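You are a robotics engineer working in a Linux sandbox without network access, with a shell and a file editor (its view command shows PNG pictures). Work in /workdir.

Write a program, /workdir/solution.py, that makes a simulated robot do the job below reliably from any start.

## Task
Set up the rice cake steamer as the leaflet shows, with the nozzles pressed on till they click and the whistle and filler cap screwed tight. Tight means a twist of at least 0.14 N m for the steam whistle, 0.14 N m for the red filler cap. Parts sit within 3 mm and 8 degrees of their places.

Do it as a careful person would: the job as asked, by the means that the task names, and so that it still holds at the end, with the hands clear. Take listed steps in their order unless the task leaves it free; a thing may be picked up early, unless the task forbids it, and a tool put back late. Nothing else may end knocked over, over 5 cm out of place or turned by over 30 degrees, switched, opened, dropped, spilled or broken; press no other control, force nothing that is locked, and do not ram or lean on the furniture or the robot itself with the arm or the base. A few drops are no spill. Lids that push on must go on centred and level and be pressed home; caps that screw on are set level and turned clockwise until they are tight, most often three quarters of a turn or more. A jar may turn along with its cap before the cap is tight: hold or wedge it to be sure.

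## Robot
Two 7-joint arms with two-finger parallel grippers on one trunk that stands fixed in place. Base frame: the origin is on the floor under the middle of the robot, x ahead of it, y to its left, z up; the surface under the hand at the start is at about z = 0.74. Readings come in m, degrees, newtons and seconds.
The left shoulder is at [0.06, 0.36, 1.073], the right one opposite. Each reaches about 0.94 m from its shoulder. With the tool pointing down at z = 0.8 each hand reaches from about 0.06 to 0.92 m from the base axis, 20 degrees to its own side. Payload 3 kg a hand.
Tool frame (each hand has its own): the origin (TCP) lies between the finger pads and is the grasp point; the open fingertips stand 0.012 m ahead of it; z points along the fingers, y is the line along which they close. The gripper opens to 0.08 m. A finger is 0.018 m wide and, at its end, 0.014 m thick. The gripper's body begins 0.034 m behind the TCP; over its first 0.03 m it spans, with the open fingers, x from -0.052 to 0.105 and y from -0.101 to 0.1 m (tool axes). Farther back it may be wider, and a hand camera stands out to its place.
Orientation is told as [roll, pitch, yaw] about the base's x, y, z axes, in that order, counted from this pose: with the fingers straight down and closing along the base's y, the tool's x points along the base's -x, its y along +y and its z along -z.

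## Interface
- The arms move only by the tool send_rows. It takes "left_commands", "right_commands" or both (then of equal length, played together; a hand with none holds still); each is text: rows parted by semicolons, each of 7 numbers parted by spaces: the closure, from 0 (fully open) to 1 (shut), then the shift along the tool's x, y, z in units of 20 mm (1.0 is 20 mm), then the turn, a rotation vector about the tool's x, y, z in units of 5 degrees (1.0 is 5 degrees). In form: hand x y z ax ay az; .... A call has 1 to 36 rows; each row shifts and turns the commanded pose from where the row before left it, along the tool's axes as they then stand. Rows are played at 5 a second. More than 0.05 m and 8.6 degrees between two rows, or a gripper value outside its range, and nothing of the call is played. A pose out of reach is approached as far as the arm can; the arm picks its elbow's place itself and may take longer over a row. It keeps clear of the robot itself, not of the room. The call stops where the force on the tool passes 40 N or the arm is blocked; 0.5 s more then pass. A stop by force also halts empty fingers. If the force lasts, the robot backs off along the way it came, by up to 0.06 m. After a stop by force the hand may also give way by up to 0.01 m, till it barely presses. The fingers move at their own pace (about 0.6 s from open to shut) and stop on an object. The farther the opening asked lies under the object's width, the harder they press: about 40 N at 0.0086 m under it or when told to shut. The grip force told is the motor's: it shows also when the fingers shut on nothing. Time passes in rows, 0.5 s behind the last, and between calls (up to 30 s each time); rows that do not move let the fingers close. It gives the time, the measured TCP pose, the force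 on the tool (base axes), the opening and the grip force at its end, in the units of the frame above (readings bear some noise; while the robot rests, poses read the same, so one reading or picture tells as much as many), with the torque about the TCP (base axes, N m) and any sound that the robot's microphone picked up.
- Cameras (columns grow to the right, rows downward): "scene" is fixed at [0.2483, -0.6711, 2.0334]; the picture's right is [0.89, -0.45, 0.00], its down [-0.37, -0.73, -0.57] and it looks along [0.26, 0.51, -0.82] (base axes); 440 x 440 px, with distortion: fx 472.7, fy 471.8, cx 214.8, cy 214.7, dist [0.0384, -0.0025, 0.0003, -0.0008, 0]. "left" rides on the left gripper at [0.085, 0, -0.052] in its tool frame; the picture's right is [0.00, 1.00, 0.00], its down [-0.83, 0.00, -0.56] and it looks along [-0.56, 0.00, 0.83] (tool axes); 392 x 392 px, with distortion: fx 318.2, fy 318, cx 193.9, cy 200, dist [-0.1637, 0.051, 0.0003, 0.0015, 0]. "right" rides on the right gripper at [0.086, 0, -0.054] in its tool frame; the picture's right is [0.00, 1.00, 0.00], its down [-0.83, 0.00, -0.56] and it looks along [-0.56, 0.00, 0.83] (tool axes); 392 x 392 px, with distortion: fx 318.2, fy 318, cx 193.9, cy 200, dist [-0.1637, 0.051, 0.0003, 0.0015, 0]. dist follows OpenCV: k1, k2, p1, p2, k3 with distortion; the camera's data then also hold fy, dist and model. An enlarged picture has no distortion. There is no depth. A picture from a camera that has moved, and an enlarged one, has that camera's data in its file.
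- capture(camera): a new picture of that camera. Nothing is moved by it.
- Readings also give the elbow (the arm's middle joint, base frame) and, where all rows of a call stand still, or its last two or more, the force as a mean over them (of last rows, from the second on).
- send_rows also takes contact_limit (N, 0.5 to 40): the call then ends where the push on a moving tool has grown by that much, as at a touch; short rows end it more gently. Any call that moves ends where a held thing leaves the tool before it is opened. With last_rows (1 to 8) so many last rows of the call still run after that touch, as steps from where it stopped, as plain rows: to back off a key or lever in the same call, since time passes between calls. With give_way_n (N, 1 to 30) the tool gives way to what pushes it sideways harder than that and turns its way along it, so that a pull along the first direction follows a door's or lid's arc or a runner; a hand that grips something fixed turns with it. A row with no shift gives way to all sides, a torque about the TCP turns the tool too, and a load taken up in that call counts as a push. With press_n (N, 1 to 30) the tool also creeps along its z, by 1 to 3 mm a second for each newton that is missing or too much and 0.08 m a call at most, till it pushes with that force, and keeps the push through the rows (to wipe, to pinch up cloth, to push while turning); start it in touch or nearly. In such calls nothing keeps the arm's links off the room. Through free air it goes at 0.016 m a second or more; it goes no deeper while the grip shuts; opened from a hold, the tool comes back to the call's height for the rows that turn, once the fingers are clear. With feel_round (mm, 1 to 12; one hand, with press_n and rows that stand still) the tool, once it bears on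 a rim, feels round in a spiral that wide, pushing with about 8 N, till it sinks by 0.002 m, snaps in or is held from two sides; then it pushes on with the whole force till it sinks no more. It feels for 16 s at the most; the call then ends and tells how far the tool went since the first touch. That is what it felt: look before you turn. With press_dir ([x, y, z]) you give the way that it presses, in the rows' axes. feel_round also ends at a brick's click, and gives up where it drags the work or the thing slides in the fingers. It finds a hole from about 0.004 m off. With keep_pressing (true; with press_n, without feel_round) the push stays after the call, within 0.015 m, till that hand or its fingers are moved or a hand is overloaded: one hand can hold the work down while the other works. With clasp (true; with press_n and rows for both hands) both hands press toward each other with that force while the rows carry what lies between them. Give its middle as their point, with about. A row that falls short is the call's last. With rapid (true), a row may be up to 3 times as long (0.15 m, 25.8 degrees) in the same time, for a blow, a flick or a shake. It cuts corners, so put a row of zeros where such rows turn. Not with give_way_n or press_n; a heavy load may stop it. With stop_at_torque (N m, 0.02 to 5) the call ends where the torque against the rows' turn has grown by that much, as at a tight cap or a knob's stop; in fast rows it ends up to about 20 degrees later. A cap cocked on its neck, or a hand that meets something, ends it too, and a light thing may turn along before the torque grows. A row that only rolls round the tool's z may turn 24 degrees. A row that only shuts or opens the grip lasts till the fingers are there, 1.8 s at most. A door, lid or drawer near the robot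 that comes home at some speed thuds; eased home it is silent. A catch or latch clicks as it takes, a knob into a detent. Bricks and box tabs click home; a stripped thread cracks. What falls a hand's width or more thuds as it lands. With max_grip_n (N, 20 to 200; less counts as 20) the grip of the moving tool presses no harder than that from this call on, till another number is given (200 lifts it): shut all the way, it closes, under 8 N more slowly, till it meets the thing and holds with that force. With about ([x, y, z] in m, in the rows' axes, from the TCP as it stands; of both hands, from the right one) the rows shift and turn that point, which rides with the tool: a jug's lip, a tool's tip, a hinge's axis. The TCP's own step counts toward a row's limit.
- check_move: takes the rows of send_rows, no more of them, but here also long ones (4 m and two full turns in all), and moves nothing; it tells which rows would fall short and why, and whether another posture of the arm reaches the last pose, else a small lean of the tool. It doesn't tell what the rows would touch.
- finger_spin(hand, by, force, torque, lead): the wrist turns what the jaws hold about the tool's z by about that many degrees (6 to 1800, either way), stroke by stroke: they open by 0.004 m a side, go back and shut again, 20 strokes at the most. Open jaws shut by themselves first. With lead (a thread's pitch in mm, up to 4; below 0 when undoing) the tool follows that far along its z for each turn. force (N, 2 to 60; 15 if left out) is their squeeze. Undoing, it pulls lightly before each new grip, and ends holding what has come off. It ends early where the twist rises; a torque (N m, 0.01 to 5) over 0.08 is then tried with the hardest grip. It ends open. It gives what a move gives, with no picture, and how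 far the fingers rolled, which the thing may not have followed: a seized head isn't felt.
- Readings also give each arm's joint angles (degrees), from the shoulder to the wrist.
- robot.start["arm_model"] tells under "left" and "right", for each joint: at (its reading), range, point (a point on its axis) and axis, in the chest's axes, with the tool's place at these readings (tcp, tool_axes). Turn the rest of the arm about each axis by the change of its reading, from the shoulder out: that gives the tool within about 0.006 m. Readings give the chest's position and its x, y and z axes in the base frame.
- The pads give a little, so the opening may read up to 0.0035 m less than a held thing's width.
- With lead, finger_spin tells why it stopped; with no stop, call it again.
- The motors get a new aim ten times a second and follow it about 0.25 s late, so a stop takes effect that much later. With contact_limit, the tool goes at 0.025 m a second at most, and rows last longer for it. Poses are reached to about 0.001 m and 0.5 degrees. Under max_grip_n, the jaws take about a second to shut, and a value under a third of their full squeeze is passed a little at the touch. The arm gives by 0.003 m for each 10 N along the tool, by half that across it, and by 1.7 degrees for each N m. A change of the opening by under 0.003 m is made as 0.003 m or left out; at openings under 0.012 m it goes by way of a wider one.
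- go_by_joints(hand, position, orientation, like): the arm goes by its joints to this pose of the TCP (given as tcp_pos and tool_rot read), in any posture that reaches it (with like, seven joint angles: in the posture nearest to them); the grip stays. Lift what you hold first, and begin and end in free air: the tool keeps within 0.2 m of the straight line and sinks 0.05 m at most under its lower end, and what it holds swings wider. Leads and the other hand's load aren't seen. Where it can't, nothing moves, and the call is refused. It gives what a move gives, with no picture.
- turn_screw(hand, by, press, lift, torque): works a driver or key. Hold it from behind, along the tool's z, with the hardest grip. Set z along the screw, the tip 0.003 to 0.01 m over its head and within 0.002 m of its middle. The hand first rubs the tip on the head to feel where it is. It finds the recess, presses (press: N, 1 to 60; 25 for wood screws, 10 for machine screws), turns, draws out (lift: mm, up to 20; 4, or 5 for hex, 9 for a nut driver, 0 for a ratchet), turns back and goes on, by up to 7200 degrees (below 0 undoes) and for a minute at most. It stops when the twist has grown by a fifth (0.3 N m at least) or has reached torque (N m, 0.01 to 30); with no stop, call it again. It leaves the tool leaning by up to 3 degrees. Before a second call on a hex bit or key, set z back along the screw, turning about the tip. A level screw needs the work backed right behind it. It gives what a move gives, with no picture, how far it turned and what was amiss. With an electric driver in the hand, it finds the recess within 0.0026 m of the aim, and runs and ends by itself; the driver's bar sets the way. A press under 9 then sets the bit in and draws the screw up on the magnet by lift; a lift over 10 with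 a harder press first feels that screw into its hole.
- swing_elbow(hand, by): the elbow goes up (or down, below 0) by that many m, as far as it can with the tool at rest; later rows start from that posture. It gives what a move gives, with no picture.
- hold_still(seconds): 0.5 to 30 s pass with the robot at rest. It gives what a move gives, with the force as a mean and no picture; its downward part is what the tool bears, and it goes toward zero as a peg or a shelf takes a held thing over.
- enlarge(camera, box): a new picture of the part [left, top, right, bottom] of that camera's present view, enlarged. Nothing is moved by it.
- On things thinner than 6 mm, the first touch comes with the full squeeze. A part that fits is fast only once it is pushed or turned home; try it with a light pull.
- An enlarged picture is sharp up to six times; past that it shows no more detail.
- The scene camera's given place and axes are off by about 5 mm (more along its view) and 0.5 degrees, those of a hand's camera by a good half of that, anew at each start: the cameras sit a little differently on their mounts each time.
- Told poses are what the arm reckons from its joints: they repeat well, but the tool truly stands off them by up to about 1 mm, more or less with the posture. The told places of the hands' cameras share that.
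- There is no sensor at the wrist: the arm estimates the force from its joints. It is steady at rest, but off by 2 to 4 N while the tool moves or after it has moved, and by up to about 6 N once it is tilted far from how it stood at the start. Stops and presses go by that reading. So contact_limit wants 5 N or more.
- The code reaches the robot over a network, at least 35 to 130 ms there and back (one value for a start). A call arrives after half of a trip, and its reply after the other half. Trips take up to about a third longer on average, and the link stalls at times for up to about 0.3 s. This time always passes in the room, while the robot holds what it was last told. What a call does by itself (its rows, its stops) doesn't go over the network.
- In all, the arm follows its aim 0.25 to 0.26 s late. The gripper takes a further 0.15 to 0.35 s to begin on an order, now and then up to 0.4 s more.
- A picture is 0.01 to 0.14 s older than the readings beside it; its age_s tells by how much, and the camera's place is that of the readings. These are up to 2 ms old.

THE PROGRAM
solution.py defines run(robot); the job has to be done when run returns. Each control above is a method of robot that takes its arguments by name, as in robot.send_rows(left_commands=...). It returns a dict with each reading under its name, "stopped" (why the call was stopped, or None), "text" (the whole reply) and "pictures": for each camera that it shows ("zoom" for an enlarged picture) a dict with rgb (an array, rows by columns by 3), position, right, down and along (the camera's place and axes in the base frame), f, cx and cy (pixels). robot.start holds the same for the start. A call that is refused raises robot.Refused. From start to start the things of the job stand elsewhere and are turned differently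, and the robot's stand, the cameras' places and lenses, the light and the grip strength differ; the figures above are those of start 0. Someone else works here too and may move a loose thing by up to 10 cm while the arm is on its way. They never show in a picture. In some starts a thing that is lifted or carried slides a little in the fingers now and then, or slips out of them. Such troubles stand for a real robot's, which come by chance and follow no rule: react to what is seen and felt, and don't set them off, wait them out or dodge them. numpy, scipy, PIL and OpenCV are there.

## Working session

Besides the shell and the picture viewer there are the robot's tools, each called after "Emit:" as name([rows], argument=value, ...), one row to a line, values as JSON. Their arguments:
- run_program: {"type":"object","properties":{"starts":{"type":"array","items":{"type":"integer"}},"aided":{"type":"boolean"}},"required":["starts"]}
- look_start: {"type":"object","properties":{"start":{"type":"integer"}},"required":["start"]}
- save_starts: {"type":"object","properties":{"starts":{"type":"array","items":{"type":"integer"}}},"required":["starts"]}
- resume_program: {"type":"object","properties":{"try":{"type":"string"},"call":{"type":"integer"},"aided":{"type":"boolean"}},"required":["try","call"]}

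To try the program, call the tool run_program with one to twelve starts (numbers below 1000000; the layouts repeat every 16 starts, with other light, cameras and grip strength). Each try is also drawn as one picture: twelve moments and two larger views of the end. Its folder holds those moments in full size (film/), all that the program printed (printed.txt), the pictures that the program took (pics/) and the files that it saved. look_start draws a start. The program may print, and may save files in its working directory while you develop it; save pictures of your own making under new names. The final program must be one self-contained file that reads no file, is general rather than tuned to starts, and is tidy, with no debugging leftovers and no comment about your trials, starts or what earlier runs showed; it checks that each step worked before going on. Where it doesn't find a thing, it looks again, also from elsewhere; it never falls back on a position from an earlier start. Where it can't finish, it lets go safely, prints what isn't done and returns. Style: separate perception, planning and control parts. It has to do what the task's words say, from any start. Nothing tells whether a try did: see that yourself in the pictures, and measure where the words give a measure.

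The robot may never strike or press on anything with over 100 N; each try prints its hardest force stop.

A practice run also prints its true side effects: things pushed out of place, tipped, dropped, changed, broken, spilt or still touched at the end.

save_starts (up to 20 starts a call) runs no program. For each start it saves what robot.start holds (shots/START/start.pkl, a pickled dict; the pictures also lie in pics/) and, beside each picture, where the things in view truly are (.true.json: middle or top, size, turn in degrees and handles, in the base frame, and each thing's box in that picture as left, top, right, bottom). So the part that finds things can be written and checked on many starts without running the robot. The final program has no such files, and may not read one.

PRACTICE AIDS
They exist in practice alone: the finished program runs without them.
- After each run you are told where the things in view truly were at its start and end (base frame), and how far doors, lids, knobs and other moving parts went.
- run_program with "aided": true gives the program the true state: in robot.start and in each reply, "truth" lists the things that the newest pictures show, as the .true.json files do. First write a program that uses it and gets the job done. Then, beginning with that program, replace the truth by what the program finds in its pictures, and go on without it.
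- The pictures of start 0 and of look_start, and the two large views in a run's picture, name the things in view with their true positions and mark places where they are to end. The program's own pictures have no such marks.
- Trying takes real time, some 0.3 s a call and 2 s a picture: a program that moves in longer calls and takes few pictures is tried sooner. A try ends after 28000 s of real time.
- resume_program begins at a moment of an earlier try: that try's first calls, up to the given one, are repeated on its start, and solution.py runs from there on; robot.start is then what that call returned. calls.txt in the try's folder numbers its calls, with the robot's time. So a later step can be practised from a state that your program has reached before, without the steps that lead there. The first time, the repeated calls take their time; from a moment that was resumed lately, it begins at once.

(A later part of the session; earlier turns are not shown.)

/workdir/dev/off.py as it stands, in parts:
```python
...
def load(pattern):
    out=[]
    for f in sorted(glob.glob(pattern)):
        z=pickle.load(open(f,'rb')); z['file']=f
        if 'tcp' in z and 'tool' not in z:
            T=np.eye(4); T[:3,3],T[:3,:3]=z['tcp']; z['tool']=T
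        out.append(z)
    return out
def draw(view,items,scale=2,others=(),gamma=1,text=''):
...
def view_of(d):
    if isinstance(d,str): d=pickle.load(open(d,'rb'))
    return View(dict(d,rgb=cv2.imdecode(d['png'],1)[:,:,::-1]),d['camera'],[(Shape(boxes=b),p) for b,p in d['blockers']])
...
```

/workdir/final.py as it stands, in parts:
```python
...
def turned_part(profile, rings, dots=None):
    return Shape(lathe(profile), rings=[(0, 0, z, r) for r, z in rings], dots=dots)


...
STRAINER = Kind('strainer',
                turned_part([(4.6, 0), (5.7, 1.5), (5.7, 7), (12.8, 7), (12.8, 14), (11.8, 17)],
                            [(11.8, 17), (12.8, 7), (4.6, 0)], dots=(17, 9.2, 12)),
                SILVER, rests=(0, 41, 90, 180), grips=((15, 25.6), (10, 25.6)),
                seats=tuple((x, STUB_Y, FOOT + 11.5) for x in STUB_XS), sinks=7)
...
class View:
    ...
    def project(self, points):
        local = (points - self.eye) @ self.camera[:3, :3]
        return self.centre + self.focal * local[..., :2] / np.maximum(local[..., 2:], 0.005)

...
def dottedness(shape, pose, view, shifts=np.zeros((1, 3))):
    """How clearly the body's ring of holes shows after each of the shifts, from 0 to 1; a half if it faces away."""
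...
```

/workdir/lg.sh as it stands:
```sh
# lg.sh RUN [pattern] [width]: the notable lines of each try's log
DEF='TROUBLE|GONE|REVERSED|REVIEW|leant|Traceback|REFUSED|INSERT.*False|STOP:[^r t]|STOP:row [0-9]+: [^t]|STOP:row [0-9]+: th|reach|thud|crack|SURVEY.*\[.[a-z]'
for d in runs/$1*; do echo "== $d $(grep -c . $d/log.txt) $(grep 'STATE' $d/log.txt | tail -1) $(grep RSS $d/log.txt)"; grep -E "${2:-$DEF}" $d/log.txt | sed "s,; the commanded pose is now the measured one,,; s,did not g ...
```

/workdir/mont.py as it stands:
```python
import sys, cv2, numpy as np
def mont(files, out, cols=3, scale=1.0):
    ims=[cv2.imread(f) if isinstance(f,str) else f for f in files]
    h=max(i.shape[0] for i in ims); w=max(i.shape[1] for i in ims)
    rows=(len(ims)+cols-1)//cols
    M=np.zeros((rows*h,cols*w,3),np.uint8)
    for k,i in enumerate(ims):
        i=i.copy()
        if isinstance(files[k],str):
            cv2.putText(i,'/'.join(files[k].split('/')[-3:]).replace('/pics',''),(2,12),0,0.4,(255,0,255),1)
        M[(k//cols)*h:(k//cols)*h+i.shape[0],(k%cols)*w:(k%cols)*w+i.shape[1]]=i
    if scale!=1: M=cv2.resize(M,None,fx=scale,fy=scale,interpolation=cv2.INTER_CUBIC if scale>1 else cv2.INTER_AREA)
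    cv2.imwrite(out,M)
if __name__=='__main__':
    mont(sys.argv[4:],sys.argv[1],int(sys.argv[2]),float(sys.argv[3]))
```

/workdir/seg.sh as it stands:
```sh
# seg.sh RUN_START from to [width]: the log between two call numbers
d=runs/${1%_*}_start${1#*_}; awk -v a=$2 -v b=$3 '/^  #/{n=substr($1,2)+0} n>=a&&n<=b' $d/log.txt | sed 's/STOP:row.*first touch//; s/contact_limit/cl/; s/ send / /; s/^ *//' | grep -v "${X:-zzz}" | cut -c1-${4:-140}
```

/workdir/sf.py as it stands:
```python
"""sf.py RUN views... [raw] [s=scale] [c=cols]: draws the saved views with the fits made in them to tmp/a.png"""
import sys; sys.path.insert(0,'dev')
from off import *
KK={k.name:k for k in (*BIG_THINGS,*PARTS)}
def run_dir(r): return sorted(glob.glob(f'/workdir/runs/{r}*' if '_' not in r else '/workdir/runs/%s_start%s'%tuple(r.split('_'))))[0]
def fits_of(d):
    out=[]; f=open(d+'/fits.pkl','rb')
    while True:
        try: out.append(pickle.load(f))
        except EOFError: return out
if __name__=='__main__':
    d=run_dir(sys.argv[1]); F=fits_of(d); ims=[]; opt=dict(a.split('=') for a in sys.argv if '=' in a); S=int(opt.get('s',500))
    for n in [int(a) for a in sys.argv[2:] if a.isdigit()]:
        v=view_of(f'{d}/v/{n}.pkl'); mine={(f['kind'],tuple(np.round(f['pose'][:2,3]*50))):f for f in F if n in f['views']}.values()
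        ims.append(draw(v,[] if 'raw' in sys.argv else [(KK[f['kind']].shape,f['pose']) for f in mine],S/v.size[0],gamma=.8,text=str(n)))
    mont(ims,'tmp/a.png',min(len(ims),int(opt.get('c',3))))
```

```bash
cd /workdir && ls runs | tail -12 && cat dev/off.py && cat sm.py && ls runs/017_start33 && grep -nE 'STATE|INSERT|PLAN' runs/017_start33/log.txt | cut -c1-150 | head -90
```

```text
014_start16
015_start16
016_start16
016_start18
017_start33
017_start37
017_start38
017_start39
017_start43
017_start44
017_start46
017_start47
"""Offline helpers: load the sources into one namespace, load recorded pictures, draw fits."""
import glob, pickle, sys, time, json
sys.path.insert(0,'/workdir')
from mont import mont
import types
_m=types.ModuleType('sol'); sys.modules['sol']=_m
for _f in sorted(glob.glob('/workdir/src/*.py')): exec(compile(open(_f).read(),_f,'exec'),_m.__dict__)
globals().update({k:v for k,v in _m.__dict__.items() if not k.startswith('__')}); sol=_m
np.set_printoptions(precision=3,suppress=True,linewidth=170)
NOM=np.eye(4); NOM[:3,3]=[.0862,0,-.0543]; _a=np.radians(34.23); NOM[:3,:3]=np.array([[0,1,0],[-np.cos(_a),0,-np.sin(_a)],[-np.sin(_a),0,np.cos(_a)]]).T
def load(pattern):
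    out=[]
    for f in sorted(glob.glob(pattern)):
        z=pickle.load(open(f,'rb')); z['file']=f
        if 'tcp' in z and 'tool' not in z:
            T=np.eye(4); T[:3,3],T[:3,:3]=z['tcp']; z['tool']=T
        out.append(z)
    return out
def draw(view,items,scale=2,others=(),gamma=1,text=''):
    im=cv2.resize(np.uint8(255*(view.rgb[:,:,::-1]/255.)**gamma),None,fx=scale,fy=scale,interpolation=cv2.INTER_CUBIC)
    for shape,pose in items:
        t=Trace(shape,pose,view,others)
        if len(t.points)<4: continue
        o,c=t.matches(pose,.0005)
        for p,ok in zip(t.pixels(pose),(c>0)&(abs(o)<max(.00045/t.pixel,1))):
            cv2.circle(im,tuple(int(v) for v in np.rint(((p+.5)*scale-.5)*8)),8,(255,255,0) if ok else (255,0,255),-1,cv2.LINE_AA,3)
    if text: cv2.putText(im,text,(3,14),0,.45,(255,255,255),1,cv2.LINE_AA)
    return im
def view_of(d):
    if isinstance(d,str): d=pickle.load(open(d,'rb'))
    return View(dict(d,rgb=cv2.imdecode(d['png'],1)[:,:,::-1]),d['camera'],[(Shape(boxes=b),p) for b,p in d['blockers']])
def survey_views(s): return [view_of(f) for f in sorted(glob.glob(f'/workdir/data/{s}/v_*.pkl'))]
"""sm.py RUN_START:view,view ... [raw] [s=] [c=]: like sf.py, over several tries"""
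from sf import *
opt=dict(a.split('=') for a in sys.argv if '=' in a); S=int(opt.get('s',400)); ims=[]
for a in sys.argv[1:]:
    if ':' in a:
        r,vs=a.split(':'); d=run_dir(r); F=fits_of(d)
        for n in map(int,vs.split(',')):
            v=view_of(f'{d}/v/{n}.pkl'); mine={(f['kind'],tuple(np.round(f['pose'][:2,3]*50))):f for f in F if n in f['views']}.values()
            oth=[(KK[k].shape,p) for f in list(mine)[:1] for k,p in f['others']] if len(mine)==1 else ()
            ims.append(draw(v,[] if 'raw' in sys.argv else [(KK[f['kind']].shape,f['pose']) for f in mine],S/v.size[0],oth,gamma=.8,text=f'{r} {n}'))
mont(ims,'tmp/a.png',min(len(ims),int(opt.get('c',4))))
calls.txt
film
film.png
fits.pkl
log.txt
pics
printed.txt
solution.py
v
1:STATE 0 stock cpu 0 real 0
21:STATE 54 lid 0 cpu 9 real 61
24:PLAN lid [840.0 574.7 760.5] t0 mount left lean8 op32 c2.5/4.6
51:INSERT lid False [-0.2 -0.7 7.3](0.1 0.4 0.1) lean8
61:INSERT lid False [-1.0 -1.3 7.5](0.3 0.2 0.0) lean7
71:INSERT lid False [-0.5 -1.8 7.5](0.1 0.3 -0.3) lean7
81:STATE 137 stock cpu 15 real 247
99:STATE 185 lid 0 cpu 24 real 297
102:PLAN lid [405.3 -130.2 761.5] t1 mount left lean0 op32 c1.5/2.9
127:INSERT lid True [0.7 0.1 0.8](0.2 -0.1 -0.3) lean1
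131:STATE 237 filler cap 0 cpu 29 real 373
136:PLAN filler cap [825.7 -285.0 747.1] t0 mount right lean0 op43 c1.8/4.0
155:INSERT filler cap True [0.1 0.1 4.2](-0.1 0.0 -0.2) lean1
184:STATE 286 whistle 0 cpu 32 real 558
190:PLAN mould [646.3 -172.0 776.1] t0 set down right lean0 op47 c1.4/17.6
211:PLAN whistle [574.1 -106.4 750.3] t97 mount right lean26 op36 c5.8/13.4
232:INSERT whistle True [-5.0 -5.7 2.4](0.1 -0.7 -0.1) lean72
303:STATE 397 nozzle 0 cpu 53 real 965
306:PLAN nozzle [537.5 536.3 749.3] t0 mount left lean0 op36 c1.6/3.8
325:INSERT nozzle True [-0.1 0.1 6.1](0.1 0.0 -0.1) lean1
330:STATE 423 nozzle 1 cpu 56 real 1029
333:PLAN nozzle [514.1 265.9 749.3] t0 mount left lean0 op36 c1.8/3.9
348:STATE 441 stock cpu 58 real 1048
381:STATE 503 nozzle 1 cpu 64 real 1102
384:PLAN nozzle [516.6 260.7 749.3] t0 mount left lean0 op36 c1.8/3.9
399:STATE 521 stock cpu 66 real 1126
429:STATE 583 nozzle 1 cpu 70 real 1186
432:PLAN nozzle [507.5 243.9 749.3] t0 mount left lean0 op36 c1.8/3.9
451:INSERT nozzle True [0.1 0.3 7.2](0.1 -0.0 0.3) lean0
458:STATE 611 nozzle 2 cpu 73 real 1280
461:PLAN nozzle [481.3 365.6 749.3] t0 mount left lean0 op36 c2.0/4.1
480:INSERT nozzle True [-0.3 -0.3 6.9](-0.1 0.1 0.3) lean0
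485:STATE 637 nozzle 3 cpu 75 real 1354
488:PLAN nozzle [862.6 397.0 749.3] t0 mount left lean8 op36 c3.5/5.6
507:INSERT nozzle True [0.5 -0.2 5.9](-0.0 -0.0 -0.3) lean8
512:STATE 663 strainer 1 cpu 77 real 1427
515:PLAN strainer [524.7 68.7 748.5] t0 mount left lean0 op35 c1.6/3.0
536:INSERT strainer True [-3.2 0.1 1.1](0.5 -0.1 0.0) lean0
540:STATE 690 strainer 2 cpu 79 real 1489
543:PLAN strainer [659.2 -67.1 748.5] t0 mount left lean0 op35 c3.6/5.0
564:INSERT strainer True [-2.4 0.2 1.3](-0.4 0.3 0.2) lean1
568:STATE 717 strainer 3 cpu 81 real 1533
573:PLAN strainer [790.3 -209.2 748.5] t0 mount right lean16 op35 c3.6/8.6
593:STATE 742 stock cpu 83 real 1580
629:STATE 807 mould 0 cpu 89 real 1644
632:PLAN mould [555.9 -219.0 776.1] t0 mount left lean0 op47 c1.6/3.1
651:INSERT mould True [-0.0 -0.5 1.8](-0.2 -0.1 0.2) lean1
655:STATE 832 mould 1 cpu 92 real 1701
658:PLAN mould [433.6 70.3 776.1] t0 mount left lean0 op47 c1.8/3.2
679:INSERT mould True [-4.5 3.1 0.6](-0.5 0.3 -0.3) lean1
683:STATE 859 mould 2 cpu 95 real 1888
686:PLAN mould [371.0 209.5 776.1] t0 mount left lean8 op47 c3.4/5.5
705:INSERT mould True [-0.4 0.2 1.3](0.1 0.0 -0.2) lean8
709:STATE 884 mould 3 cpu 99 real 1959
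714:PLAN mould [847.9 -56.7 776.0] t0 mount right lean26 op47 c3.9/8.0
733:INSERT mould True [-0.5 0.1 2.6](-0.2 0.0 0.1) lean27
737:STATE 911 pusher 0 cpu 101 real 2029
740:PLAN pusher [717.8 -253.3 800.5] t0 mount right lean8 op27 c2.1/4.4
759:INSERT pusher True [0.6 0.9 -1.8](0.3 -0.1 -0.1) lean7
775:STATE 951 end cpu 105 real 2133
```

```bash
cd /workdir && sed -n '303,329p;512,539p;655,682p' runs/017_start33/log.txt | sed 's/STOP:row.*first touch//; s/contact_limit/cl/; s/ send / /; s/^ *//' | cut -c1-150
```

```text
STATE 397 nozzle 0 cpu 53 real 965
#398 t661 l n10 [537.2 535.4 917.3] [0.2, 0.1, -135.4] F [2.1, 0.7, -0.5] w24.7/0 
#399 t664 go_b l n1 [537.0 535.9 917.8] [0.3, 0.1, -135.3] F [0.9, -0.2, -2.2] w24.7/0  from [ -98   35   79  132  -47   51 -123] to [ -21    6    1  
PLAN nozzle [537.5 536.3 749.3] t0 mount left lean0 op36 c1.6/3.8
#404 t672 l n30 [537.3 535.7 818.6] [0.2, -0.2, 89.9] F [0.6, -0.2, -0.6] w24.7/0 
#405 t673 l n2 [537.2 535.7 818.6] [0.2, -0.2, 89.9] F [0.7, -0.3, -0.4] w35.7/0 
locate nozzle [61] s0.97 n298 [-0.2 -0.3 0.0](-0.1 -0.1 0.1)
#407 t674 l n2 [536.6 535.3 798.0] [-0.1, 0.2, 90.3] F [1.7, 0.2, -0.4] w35.7/0 
#408 t677 l n10 cl=8 [536.9 535.7 756.9] [-0.2, 0.2, 90.4] F [1.6, 0.3, 0.1] w35.7/0 
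locate nozzle [62] s0.96 n248 [-0.4 0.0 0.1](-0.1 -0.0 -0.0)
locate nozzle [61, 62] s0.96 n547 [-0.1 -0.1 0.2](-0.2 -0.3 0.2)
#410 t678 l n2 cl=8 [536.8 536.1 757.1] [0.1, -0.1, 90.0] F [1.1, 0.4, -0.1] w35.7/0 
#411 t679 l n2 [536.7 536.1 757.1] [0.1, -0.1, 90.0] F [0.9, 0.4, -0.1] w25.8/39 
#412 t681 l n5 [537.0 535.4 787.0] [0.1, -0.1, 90.0] F [1.7, -0.3, -0.4] w25.8/38 
locate_held nozzle [63] s1.00 n219 [-0.0 0.0 -0.3](0.2 0.2 -0.0)
#414 t686 l n22 [739.7 60.8 887.1] [0.1, -0.2, -56.8] F [0.7, -0.8, -2.1] w25.8/38 
locate_held nozzle [64] s0.99 n218 [0.1 0.0 -0.0](-0.0 0.2 0.0)
locate lid [64] s1.00 n53 [-2.0 -2.3 0.4](-0.1 0.0 1.1)
#416 t688 l n2 [739.9 60.5 877.8] [0.1, -0.5, -55.9] F [0.9, -1.5, -1.9] w25.8/39 
#417 t689 l n4 cl=8 [740.5 59.5 864.3] [0.1, -0.5, -55.9] F [0.7, -0.6, -1.9] w25.8/39 
#418 t690 l n3 cl=8 [740.3 59.6 856.5] [0.1, -0.5, -55.8] F [0.3, -0.8, -1.6] w25.8/39 
#419 t691 l n5 cl=6 [740.2 59.9 850.6] [0.1, -0.5, -55.9] F [1.2, -0.5, -3.5] w25.8/39 STOP:row 4: touch
INSERT nozzle True [-0.1 0.1 6.1](0.1 0.0 -0.1) lean1
#420 t694 l n10 press_n=30 [740.6 59.7 844.3] [0.2, -0.9, -55.9] F [-14.3, 8.0, 30.7] w25.8/39  heard: snap
#421 t695 l n2 [740.6 59.7 844.3] [0.1, -0.9, -56.0] F [-2.7, 2.6, 8.7] w25.8/39 
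#422 t697 l n2 [740.5 59.6 844.3] [0.1, -0.9, -55.9] F [1.1, 0.0, -1.4] w35.7/0 
#423 t698 l n5 [740.5 59.6 898.3] [0.1, -0.9, -55.9] F [0.9, -0.1, -0.3] w35.7/0 
STATE 663 strainer 1 cpu 77 real 1427
#664 t953 l n23 [526.0 70.7 917.3] [-0.2, 0.1, 44.7] F [1.5, 0.0, -0.6] w35.7/0 
#665 t954 go_b l n1 [526.3 71.1 917.4] [-0.2, 0.1, 44.7] F [1.5, -0.6, -0.3] w35.7/0  from [ 18  12  13 127  -4  40  79] to [ 30  12   1 127   0  40  
PLAN strainer [524.7 68.7 748.5] t0 mount left lean0 op35 c1.6/3.0
#670 t956 l n4 [524.1 68.3 818.9] [-0.2, 0.1, 44.6] F [1.0, 0.5, -0.5] w35.7/0 
#671 t957 l n2 [524.1 68.4 819.0] [-0.2, 0.1, 44.6] F [1.2, 0.4, -0.4] w35.7/0 
locate strainer [119] s1.00 n120 [0.3 0.6 -0.4](-0.1 0.1 -0.0)
#673 t958 l n2 [525.0 69.6 798.5] [-0.2, 0.1, 45.1] F [0.8, 0.7, 0.3] w35.7/0 
#674 t961 l n9 cl=8 [525.5 69.9 758.5] [-0.2, 0.1, 45.1] F [2.0, 0.7, -0.4] w35.7/0 
locate strainer [120] s0.95 n130 [0.4 0.4 0.1](-0.2 0.1 -0.0)
locate strainer [119, 120] s0.98 n252 [-0.4 -0.4 0.8](-0.4 0.4 -0.2)
#676 t962 l n2 cl=8 [524.2 69.3 758.5] [-0.2, 0.1, 45.1] F [1.8, 0.7, -0.8] w35.7/0 
#677 t963 l n2 [524.3 69.3 758.5] [-0.2, 0.1, 45.1] F [1.8, 0.6, -0.9] w24.3/39 
#678 t965 l n5 [524.6 69.0 788.3] [-0.2, 0.1, 45.1] F [0.1, 0.0, -0.1] w24.3/39 
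locate_held strainer [121] s0.99 n98 [-0.5 0.0 0.1](-0.1 0.5 -0.0)
#680 t968 l n12 [720.9 116.9 898.8] [0.3, -0.4, -10.6] F [1.3, -0.3, -0.3] w24.3/39 
locate_held strainer [122] s0.97 n100 [-0.1 0.0 0.1](-0.0 0.1 0.0)
locate nozzle [122] s1.00 n221 [-0.1 -0.9 1.2](-0.6 0.6 0.0)
#682 t969 l n2 [721.5 115.9 890.6] [-0.4, 0.0, -10.6] F [1.9, 0.3, -0.9] w24.3/39 
#683 t970 l n4 cl=8 [720.7 116.0 877.3] [-1.1, -0.1, -10.6] F [0.9, -0.3, -0.6] w24.3/39 
#684 t972 l n3 cl=8 [720.6 116.0 869.5] [-1.1, -0.1, -10.6] F [0.3, -0.2, -0.7] w24.3/40 
#685 t973 l n5 cl=6 [720.8 116.2 865.7] [-1.1, -0.1, -10.6] F [1.0, 0.1, -0.4] w24.3/39 STOP:row 3: touch
#686 t976 l n5 press_n=9 feel_round=4 [717.7 116.6 859.4] [-0.3, -0.2, -10.4] F [2.0, 1.0, -0.2] w24.3/39 : [-0.0032, 0.0005, -0.0064]
#687 t978 l n2 [717.6 116.6 859.4] [-0.3, -0.1, -10.5] F [1.9, 1.1, -0.3] w24.3/39 
INSERT strainer True [-3.2 0.1 1.1](0.5 -0.1 0.0) lean0
#688 t979 l n2 [717.6 116.6 859.4] [-0.3, -0.1, -10.4] F [1.7, 1.1, -0.8] w34.2/0 
#689 t980 l n4 [717.3 116.7 918.8] [-0.3, -0.1, -10.5] F [2.1, 0.4, -0.3] w34.2/0 
seated check_seat True strainer [123] s1.00 n122 [-0.3 -0.1 0.2](-0.1 0.5 0.0)
STATE 832 mould 1 cpu 92 real 1701
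#833 t1136 l n25 [431.4 71.3 965.2] [0.2, -0.1, 150.1] F [1.8, 1.0, -0.8] w47.9/0 
#834 t1137 go_b l n1 [431.0 71.0 964.9] [0.2, -0.1, 150.2] F [1.8, 1.0, -0.8] w47.9/0  from [  20   -4   16  140    2   43 -173] to [  32   -4    5  1
PLAN mould [433.6 70.3 776.1] t0 mount left lean0 op47 c1.8/3.2
#839 t1140 l n4 [433.3 70.6 864.3] [0.3, 0.0, 149.7] F [1.0, -0.2, 0.1] w47.9/0 
#840 t1141 l n2 [433.4 70.4 864.6] [0.3, 0.0, 149.7] F [0.9, -0.4, 0.2] w47.9/0 
locate mould [160] s1.00 n334 [-0.4 0.3 -0.3](-0.0 0.0 0.1)
#842 t1142 l n2 [433.1 70.9 845.2] [-0.2, 0.0, 149.7] F [1.5, 0.8, 0.0] w47.9/0 
#843 t1144 l n10 cl=8 [432.3 71.0 804.3] [-0.2, 0.0, 149.7] F [1.8, 0.0, -0.7] w47.9/0 
locate mould [161] s0.99 n356 [-0.5 0.5 -0.2](-0.0 -0.0 3.5)
locate mould [160, 161] s0.98 n690 [0.1 0.1 0.2](0.0 0.0 5.9)
#845 t1145 l n2 cl=8 [433.0 70.6 804.6] [0.3, -0.1, 149.7] F [1.5, -0.2, -0.7] w47.9/0 
#846 t1147 l n2 [433.2 70.9 804.5] [0.3, -0.1, 149.7] F [1.5, -0.2, -0.6] w37.2/39 
#847 t1149 l n5 [433.6 70.6 834.4] [0.3, -0.1, 149.7] F [0.8, 0.7, -1.2] w37.2/39 
locate_held mould [162] s0.99 n325 [-0.5 -0.1 0.2](0.3 0.1 -0.0)
#849 t1154 l n22 [717.6 118.9 955.5] [0.7, -0.3, -55.9] F [0.3, 0.9, -0.9] w37.2/38 
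locate_held mould [163] s0.99 n331 [0.0 0.0 0.1](0.0 0.1 -0.0)
locate nozzle [163] s0.88 n116 [2.8 -1.2 0.2](-0.1 0.1 0.0)
#851 t1156 l n3 [720.7 116.7 945.4] [0.2, -0.4, -55.4] F [1.5, 0.8, -0.2] w37.2/39 
#852 t1157 l n4 cl=8 [720.9 116.5 932.6] [0.2, -0.4, -55.5] F [0.3, 1.4, -0.7] w37.2/39 
#853 t1158 l n3 cl=8 [721.0 116.5 924.5] [0.2, -0.4, -55.4] F [0.9, 0.6, -0.9] w37.2/39 
#854 t1160 l n8 cl=6 [720.3 116.6 908.2] [-0.1, -0.1, -55.4] F [1.0, 0.3, -1.2] w37.2/39 STOP:row 5: touch
#855 t1179 l n5 press_n=9 feel_round=4 [716.6 120.3 896.0] [-0.5, -0.3, -55.8] F [-6.6, -1.8, 9.6] w36.9/36  the left tool went since the first touch:
#856 t1180 l n2 [717.0 120.4 896.1] [-0.4, -0.7, -56.0] F [-2.8, -2.4, 2.3] w36.9/37 
INSERT mould True [-4.5 3.1 0.6](-0.5 0.3 -0.3) lean1
#857 t1181 l n2 [717.0 120.3 896.2] [-0.4, -0.8, -55.9] F [0.7, 1.2, -0.1] w46.7/0 
#858 t1183 l n5 [718.1 123.0 955.5] [0.1, -0.7, -56.0] F [1.0, 1.0, -0.7] w46.7/0 
seated check_seat True mould [164] s0.99 n336 [0.4 -1.1 1.2](-0.5 0.1 -0.0)
```

```bash
cd /workdir && python3 sm.py 017_33:122,123,163,164 s=500 c=2 && tail -30 runs/017_start33/printed.txt | cut -c1-300; grep -n '#855' runs/017_start33/log.txt | cut -c100-500
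```

```text
Trouble with the lid: the lid does not go into its place.
Trouble with the nozzle: the left arm did not get where it was sent (stopped in row 5 (left hand): the held thing left the tool; the commanded pose is now the measured one).
Trouble with the nozzle: the left arm did not get where it was sent (stopped in row 5 (left hand): the held thing left the tool; the commanded pose is now the measured one).
Trouble with the strainer: the strainer cannot be set in as it is held.
The steamer is set up.
-1.8, 9.6] w36.9/36  the left tool went since the first touch: [-0.0036, 0.0041, -0.0005]
```

View /workdir/tmp/a.png

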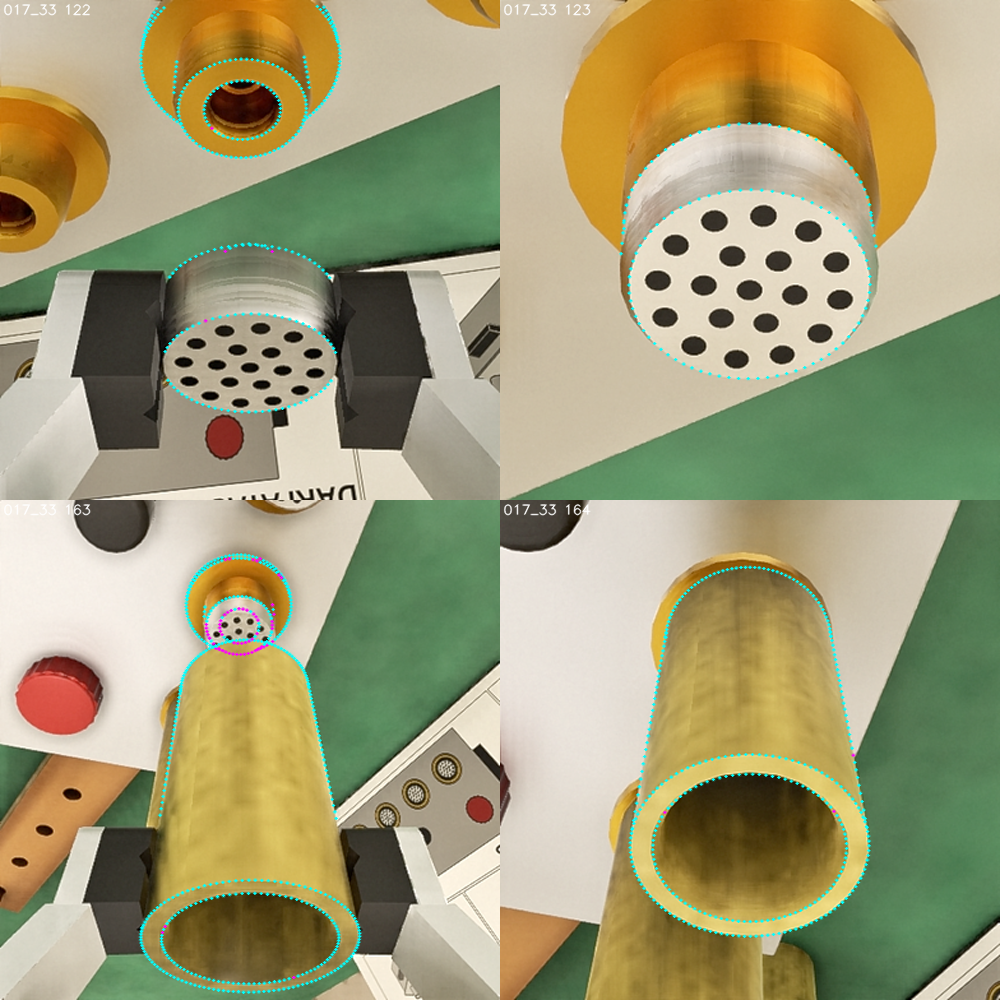

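```bash
cd /workdir && cat sf.py | head -20 && cat > t20.py <<'E'
from sf import *
import glob
for d in sorted(glob.glob('runs/01[67]*')):
    out=[]
    for f in fits_of(d):
        if f['fn']=='seated' and f['kind']=='strainer':
            v=view_of(f"{d}/v/{f['views'][0]}.pkl")
            out.append('%s%d s%.2f d%.2f'%(f['caller'][0]+f['caller'][-1],f['views'][0],f['support'],dottedness(STRAINER.shape,f['pose'],v)[0]))
    print(d[5:],' | '.join(out))
E
python3 t20.py; bash lg.sh 017 'pusher' 130 | grep -v STATE
```

```text
"""sf.py RUN views... [raw] [s=scale] [c=cols]: draws the saved views with the fits made in them to tmp/a.png"""
import sys; sys.path.insert(0,'dev')
from off import *
KK={k.name:k for k in (*BIG_THINGS,*PARTS)}
def run_dir(r): return sorted(glob.glob(f'/workdir/runs/{r}*' if '_' not in r else '/workdir/runs/%s_start%s'%tuple(r.split('_'))))[0]
def fits_of(d):
    out=[]; f=open(d+'/fits.pkl','rb')
    while True:
        try: out.append(pickle.load(f))
        except EOFError: return out
if __name__=='__main__':
    d=run_dir(sys.argv[1]); F=fits_of(d); ims=[]; opt=dict(a.split('=') for a in sys.argv if '=' in a); S=int(opt.get('s',500))
    for n in [int(a) for a in sys.argv[2:] if a.isdigit()]:
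        v=view_of(f'{d}/v/{n}.pkl'); mine={(f['kind'],tuple(np.round(f['pose'][:2,3]*50))):f for f in F if n in f['views']}.values()
        ims.append(draw(v,[] if 'raw' in sys.argv else [(KK[f['kind']].shape,f['pose']) for f in mine],S/v.size[0],gamma=.8,text=str(n)))
    mont(ims,'tmp/a.png',min(len(ims),int(opt.get('c',3))))
016_start16 
016_start18 
017_start33 r+81 s0.85 d0.00 | r+100 s0.85 d0.01 | c+123 s1.00 d1.00 | c+129 s1.00 d1.00 | r+144 s0.86 d0.00 | r+145 s1.00 d1.00 | r+146 s1.00 d1.00 | r+147 s0.84 d0.00
017_start37 c+66 s1.00 d1.00 | c+72 s0.81 d1.00 | c+78 s0.99 d1.00 | r+91 s1.00 d1.00 | r+92 s1.00 d1.00 | r+93 s1.00 d1.00 | r+94 s0.97 d0.00
017_start38 c+61 s1.00 d1.00 | c+67 s0.99 d1.00 | c+73 s0.91 d1.00 | c+79 s0.96 d1.00
017_start39 c+98 s1.00 d1.00 | c+104 s0.94 d1.00 | c+110 s1.00 d1.00 | c+116 s1.00 d1.00 | r+147 s0.99 d1.00
017_start43 
017_start44 
017_start46 c+174 s1.00 d1.00 | c+180 s1.00 d1.00 | c+186 s1.00 d1.00 | c+192 s0.88 d1.00
017_start47 c+92 s0.98 d1.00 | c+98 s1.00 d1.00 | c+104 s1.00 d1.00 | c+110 s0.99 d1.00
    seated review False pusher [83] s0.16 n117 [-0.7 2.5 0.2](0.4 -0.0 0.0)
    seated review False pusher [102] s0.09 n116 [-0.4 0.1 0.0](-0.0 -0.1 -0.0)
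    seated review False pusher [152] s0.11 n115 [0.8 2.4 0.1](-0.6 0.4 0.0)
PLAN pusher [717.8 -253.3 800.5] t0 mount right lean8 op27 c2.1/4.4
    locate pusher [178] s0.80 n151 [-0.4 -0.2 1.3](0.0 0.0 -3.9)
    locate pusher [179] s0.74 n166 [0.3 0.1 -0.5](0.1 -0.0 5.1)
    locate pusher [178, 179] s0.77 n317 [0.4 0.2 -0.2](0.1 -0.1 4.2)
    locate_held pusher [180] s0.73 n146 [0.1 -0.0 0.0](-0.1 -0.5 0.0)
    locate_held pusher [181] s0.74 n134 [-0.2 -0.1 0.0](0.0 -0.2 -0.0)
INSERT pusher True [0.6 0.9 -1.8](0.3 -0.1 -0.1) lean7
    seated check_seat True pusher [182] s0.90 n145 [-1.1 -1.2 -1.0](-0.4 0.7 0.0)
    seated review True pusher [188] s0.95 n116 [0.2 -0.5 0.6](0.3 -0.1 0.0)
    seated review False pusher [99] s0.15 n93 [1.5 -1.6 -0.1](0.1 -0.1 -0.0)
PLAN pusher [669.6 -214.3 801.9] t0 mount right lean8 op27 c2.0/4.6
    locate pusher [125] s0.90 n149 [0.5 -0.7 0.7](-0.0 -0.1 0.0)
    locate pusher [126] s0.78 n165 [-0.0 -0.1 -0.6](0.0 0.0 -1.8)
    locate pusher [125, 126] s0.84 n316 [-0.1 0.1 -0.2](-0.1 -0.1 0.0)
    locate_held pusher [127] s0.76 n146 [-0.1 -0.2 0.2](0.2 0.1 -0.0)
    locate_held pusher [128] s0.75 n132 [-0.1 0.1 0.0](0.1 -0.2 -0.0)
INSERT pusher True [0.7 -0.5 -1.0](0.0 0.0 0.3) lean8
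    seated check_seat True pusher [129] s0.88 n143 [-1.1 -0.8 -0.6](-0.4 0.4 0.0)
    seated review True pusher [135] s0.96 n96 [0.0 -1.0 0.6](-0.0 -0.0 -0.0)
PLAN pusher [670.0 -365.2 801.8] t0 mount right lean0 op27 c1.4/3.2
    locate pusher [105] s0.84 n140 [-0.3 -0.2 0.2](0.1 0.0 0.1)
    locate pusher [106] s0.83 n155 [-0.4 -0.2 -0.0](0.1 -0.1 -7.6)
    locate pusher [105, 106] s0.85 n295 [0.2 0.1 -0.2](0.1 -0.1 -3.1)
    locate_held pusher [107] s0.81 n155 [-0.3 -0.1 -0.8](0.1 -2.0 0.0)
    locate_held pusher [108] s0.80 n128 [0.2 0.1 -0.1](-0.1 0.1 -0.0)
INSERT pusher True [0.6 -0.3 -0.5](0.0 0.1 0.3) lean2
    seated check_seat True pusher [109] s0.92 n133 [-1.2 -1.2 -0.6](-0.2 0.5 -0.0)
    seated review True pusher [115] s0.96 n125 [0.2 -0.7 1.0](-0.0 0.5 0.0)
    seated review False pusher [44] s0.12 n126 [-0.1 0.8 -0.2](-0.1 -0.5 0.0)
    seated review False pusher [63] s0.12 n126 [-0.0 1.0 -0.1](-0.1 -0.6 -0.0)
    seated review False pusher [152] s0.13 n126 [1.1 -1.5 0.3](0.3 0.6 0.0)
PLAN pusher [672.8 -350.5 802.3] t0 mount right lean0 op27 c1.4/2.8
    locate pusher [160] s0.85 n140 [-0.1 -0.4 -0.1](-0.0 0.1 0.0)
    locate pusher [161] s0.76 n154 [-0.1 -0.2 0.0](-0.0 -0.0 -5.0)
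    locate pusher [160, 161] s0.82 n294 [-0.1 0.0 -0.0](0.0 -0.0 -0.2)
    locate_held pusher [162] s0.79 n138 [-0.0 -0.2 -0.1](0.2 0.1 0.0)
    locate_held pusher [163] s0.80 n138 [0.5 0.1 -0.1](-0.1 0.2 0.0)
INSERT pusher True [-0.3 -0.5 -1.1](-0.2 0.1 -0.1) lean0
    seated check_seat True pusher [164] s0.91 n133 [-0.2 0.1 -0.6](0.2 0.4 -0.0)
    seated review True pusher [170] s0.96 n126 [-0.0 -0.0 0.8](-0.0 -0.1 0.0)
    seated review False pusher [34] s0.16 n93 [2.8 -2.7 -0.3](0.5 -0.0 -0.0)
    seated review False pusher [36] s0.15 n123 [1.2 3.3 -0.3](-0.8 0.0 0.0)
    seated review False pusher [56] s0.14 n125 [2.1 -0.8 -0.1](-1.0 -0.5 0.0)
    seated review False pusher [75] s0.13 n125 [1.6 0.8 -0.2](-0.3 0.1 -0.0)
    seated review False pusher [94] s0.16 n123 [1.4 3.0 -0.3](-0.2 0.2 0.0)
    seated review False pusher [113] s0.13 n121 [-0.2 2.8 -0.2](-0.5 0.2 -0.0)
    seated review False pusher [129] s0.30 n64 [1.7 -2.1 -0.1](0.4 1.0 0.0)
PLAN pusher [675.2 -239.1 801.8] t0 mount right lean0 op27 c1.4/2.8
    locate pusher [218] s0.91 n146 [0.9 0.1 0.6](-0.2 -0.2 0.1)
    locate pusher [219] s0.77 n162 [0.0 -0.3 0.1](0.1 0.1 6.4)
    locate pusher [218, 219] s0.83 n308 [0.1 -0.0 0.0](0.1 0.1 0.7)
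    locate_held pusher [220] s0.73 n142 [-0.2 -0.2 0.0](0.4 -0.3 0.0)
    locate_held pusher [221] s0.77 n132 [-0.2 0.0 -0.0](-0.1 -0.2 -0.0)
INSERT pusher True [0.6 1.5 -1.2](0.3 -0.0 0.2) lean0
    seated review False pusher [63] s0.05 n128 [0.0 1.7 0.0](0.5 0.1 -0.0)
PLAN pusher [666.8 -328.8 800.7] t0 mount right lean0 op27 c1.4/2.9
    locate pusher [136] s0.86 n139 [-0.5 -0.5 1.5](0.0 0.0 0.2)
    locate pusher [137] s0.78 n158 [-0.5 -0.7 -0.1](0.1 0.0 6.8)
    locate pusher [136, 137] s0.81 n297 [0.2 0.0 -0.2](0.1 -0.0 0.1)
    locate_held pusher [138] s0.79 n141 [-0.5 0.0 -2.3](0.3 -3.5 -0.1)
    locate_held pusher [139] s0.79 n135 [0.1 -0.1 -0.1](-0.1 0.2 -0.0)
INSERT pusher True [3.2 1.9 -0.4](0.3 -0.2 0.1) lean3
    seated check_seat True pusher [140] s0.91 n128 [-0.3 0.5 0.6](-1.5 1.2 0.0)
    seated review False pusher [146] s0.67 n126 [3.1 2.6 -0.9](-2.4 0.2 0.0)
    seated review False pusher [160] s0.71 n126 [3.0 2.5 -1.0](-2.4 0.6 -0.0)
    seated review False pusher [175] s0.78 n126 [3.2 2.4 -0.9](-2.4 0.6 0.0)
```

```bash
cd /workdir && python3 sm.py 017_39:160,161,163,164 017_47:138,146 s=480 c=3; cat shots/16/pics/*scene*.true.json | python3 -c "
import json,sys
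for t in json.load(sys.stdin):
    if 'push' in str(t.get('name','')) or 'leaf' in str(t) or 'rack' in str(t): print(t)" | cut -c1-400
```

```text
cat: 'shots/16/pics/*scene*.true.json': No such file or directory
Traceback (most recent call last):
  File "<string>", line 3, in <module>
    for t in json.load(sys.stdin):
             ~~~~~~~~~^^^^^^^^^^^
json.decoder.JSONDecodeError: Expecting value: line 1 column 1 (char 0)
```

View /workdir/tmp/a.png

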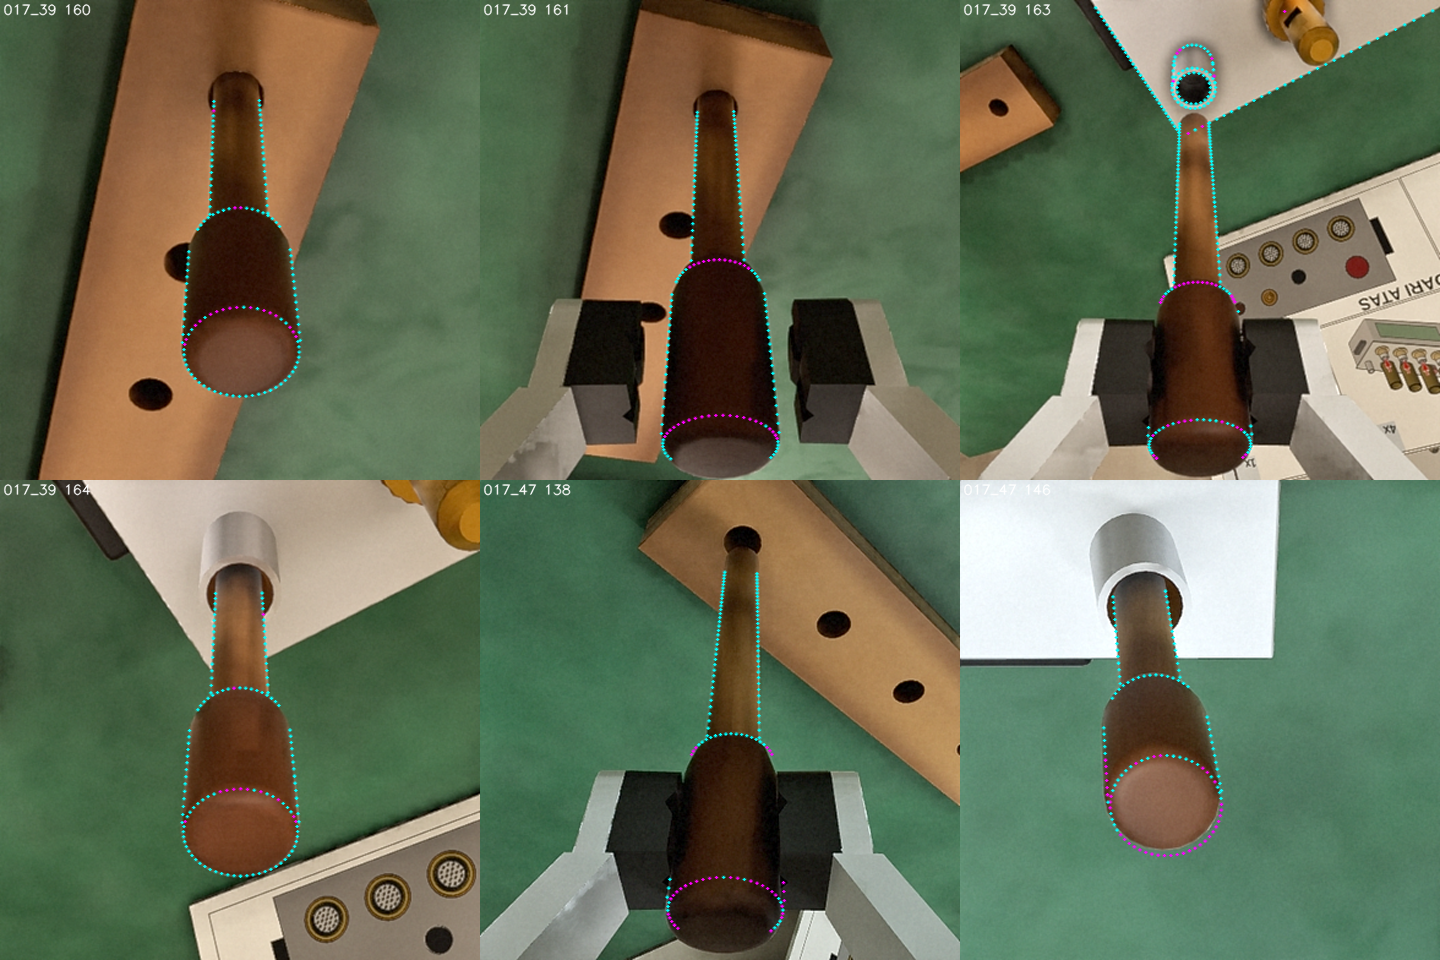

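```bash
cd /workdir && sed -n 1,106p src/10_shape.py | grep -n "def edges" -A42 | cut -c1-150; cat > t21.py <<'E'
from sf import *
import glob
ims=[]
P=sol.turned_part([(4, 0), (5.45, 2), (5.45, 86), (7.5, 86), (8.9, 89), (8.9, 116), (7.5, 118)],[(8.6, 116.7), (8.35, 87.8),(5.45,2)])
for d in sorted(glob.glob('runs/01[67]*')):
    for f in fits_of(d):
        if f['fn']=='locate_held' and f['kind']=='pusher':
            v=view_of(f"{d}/v/{f['views'][0]}.pkl")
            im=draw(v,[(P,f['pose'])],4,gamma=.7); c=np.int32(v.project(f['pose'][:3,3])*4); ims.append(im[max(c[1]-110,0):max(c[1]-110,0)+200,c[0]-90:c[0]+90])
mont(ims,'tmp/a.png',8)
E
python3 t21.py
```

```text
55:    def edges(self, eye, spacing):
56-        """Points on the edges that the eye can see, and the edges' directions there."""
57-        points, directions = [], []
58-        for x, y, z, r in self.rings:
59-            ring = circle(x, y, z, r, max(10, int(2 * np.pi * r / spacing)))
60-            points.append(ring)
61-            directions.append(np.cross(Z, ring - (x, y, z)) / r)
62-        lines = list(self.lines)
63-        for x, y, z0, z1, r0, r1 in self.cones[self.cones[:, 3] - self.cones[:, 2] > 5 * MM]:
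64-            aside = eye[:2] - (x, y)
65-            cosine = (r0 + (r1 - r0) * (eye[2] - z0) / (z1 - z0)) / max(length(aside), 1e-9)
66-            for side in (-1, 1) if abs(cosine) < 0.7 else ():
67-                angle = np.arctan2(aside[1], aside[0]) + side * np.arccos(cosine)
68-                out = np.array([np.cos(angle), np.sin(angle), 0])
69-                lines.append((out * r0 + (x, y, z0), out * r1 + (x, y, z1)))
70-        for start, end in lines:
71-            seen = length(np.cross(end - start, unit(eye - start)))
72-            count = int(np.clip(seen / spacing, 1, 60))
73-            points.append(start + (np.arange(count)[:, None] + 0.5) / count * (end - start))
74-            directions.append(np.tile(unit(end - start), (count, 1)))
75-        points, directions = np.vstack(points), np.vstack(directions)
76-        seen = ~self.hides(points, eye, -0.15 * MM)
77-        return points[seen], directions[seen]
78-
79-    def surface(self, spacing):
80-        """Points that cover the boxes and the cones' mantles."""
81-        def steps(low, high):
82-            return np.linspace(low, high, 2 + int((high - low) / spacing))
83-
84-        points = [circle(x, y, z, np.interp(z, (z0, z1), (r0, r1)), 8 + int(2 * np.pi * r0 / spacing))
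85-                  for x, y, z0, z1, r0, r1 in self.cones for z in steps(z0, z1)]
86-        for box in self.boxes:
87-            grid = np.array(list(itertools.product(*(steps(*span) for span in box))))
88-            points.append(grid[np.isclose(grid[:, :, None], box).any((1, 2))])
89-        return np.vstack(points)
90-
91-
92-def circle(x, y, z, radius, count):
93-    angles = np.arange(count) * 2 * np.pi / count
94-    return np.c_[x + radius * np.cos(angles), y + radius * np.sin(angles), np.full(count, z)]
95-
96-
97-def lathe(profile, x=0.0, y=0.0):
```

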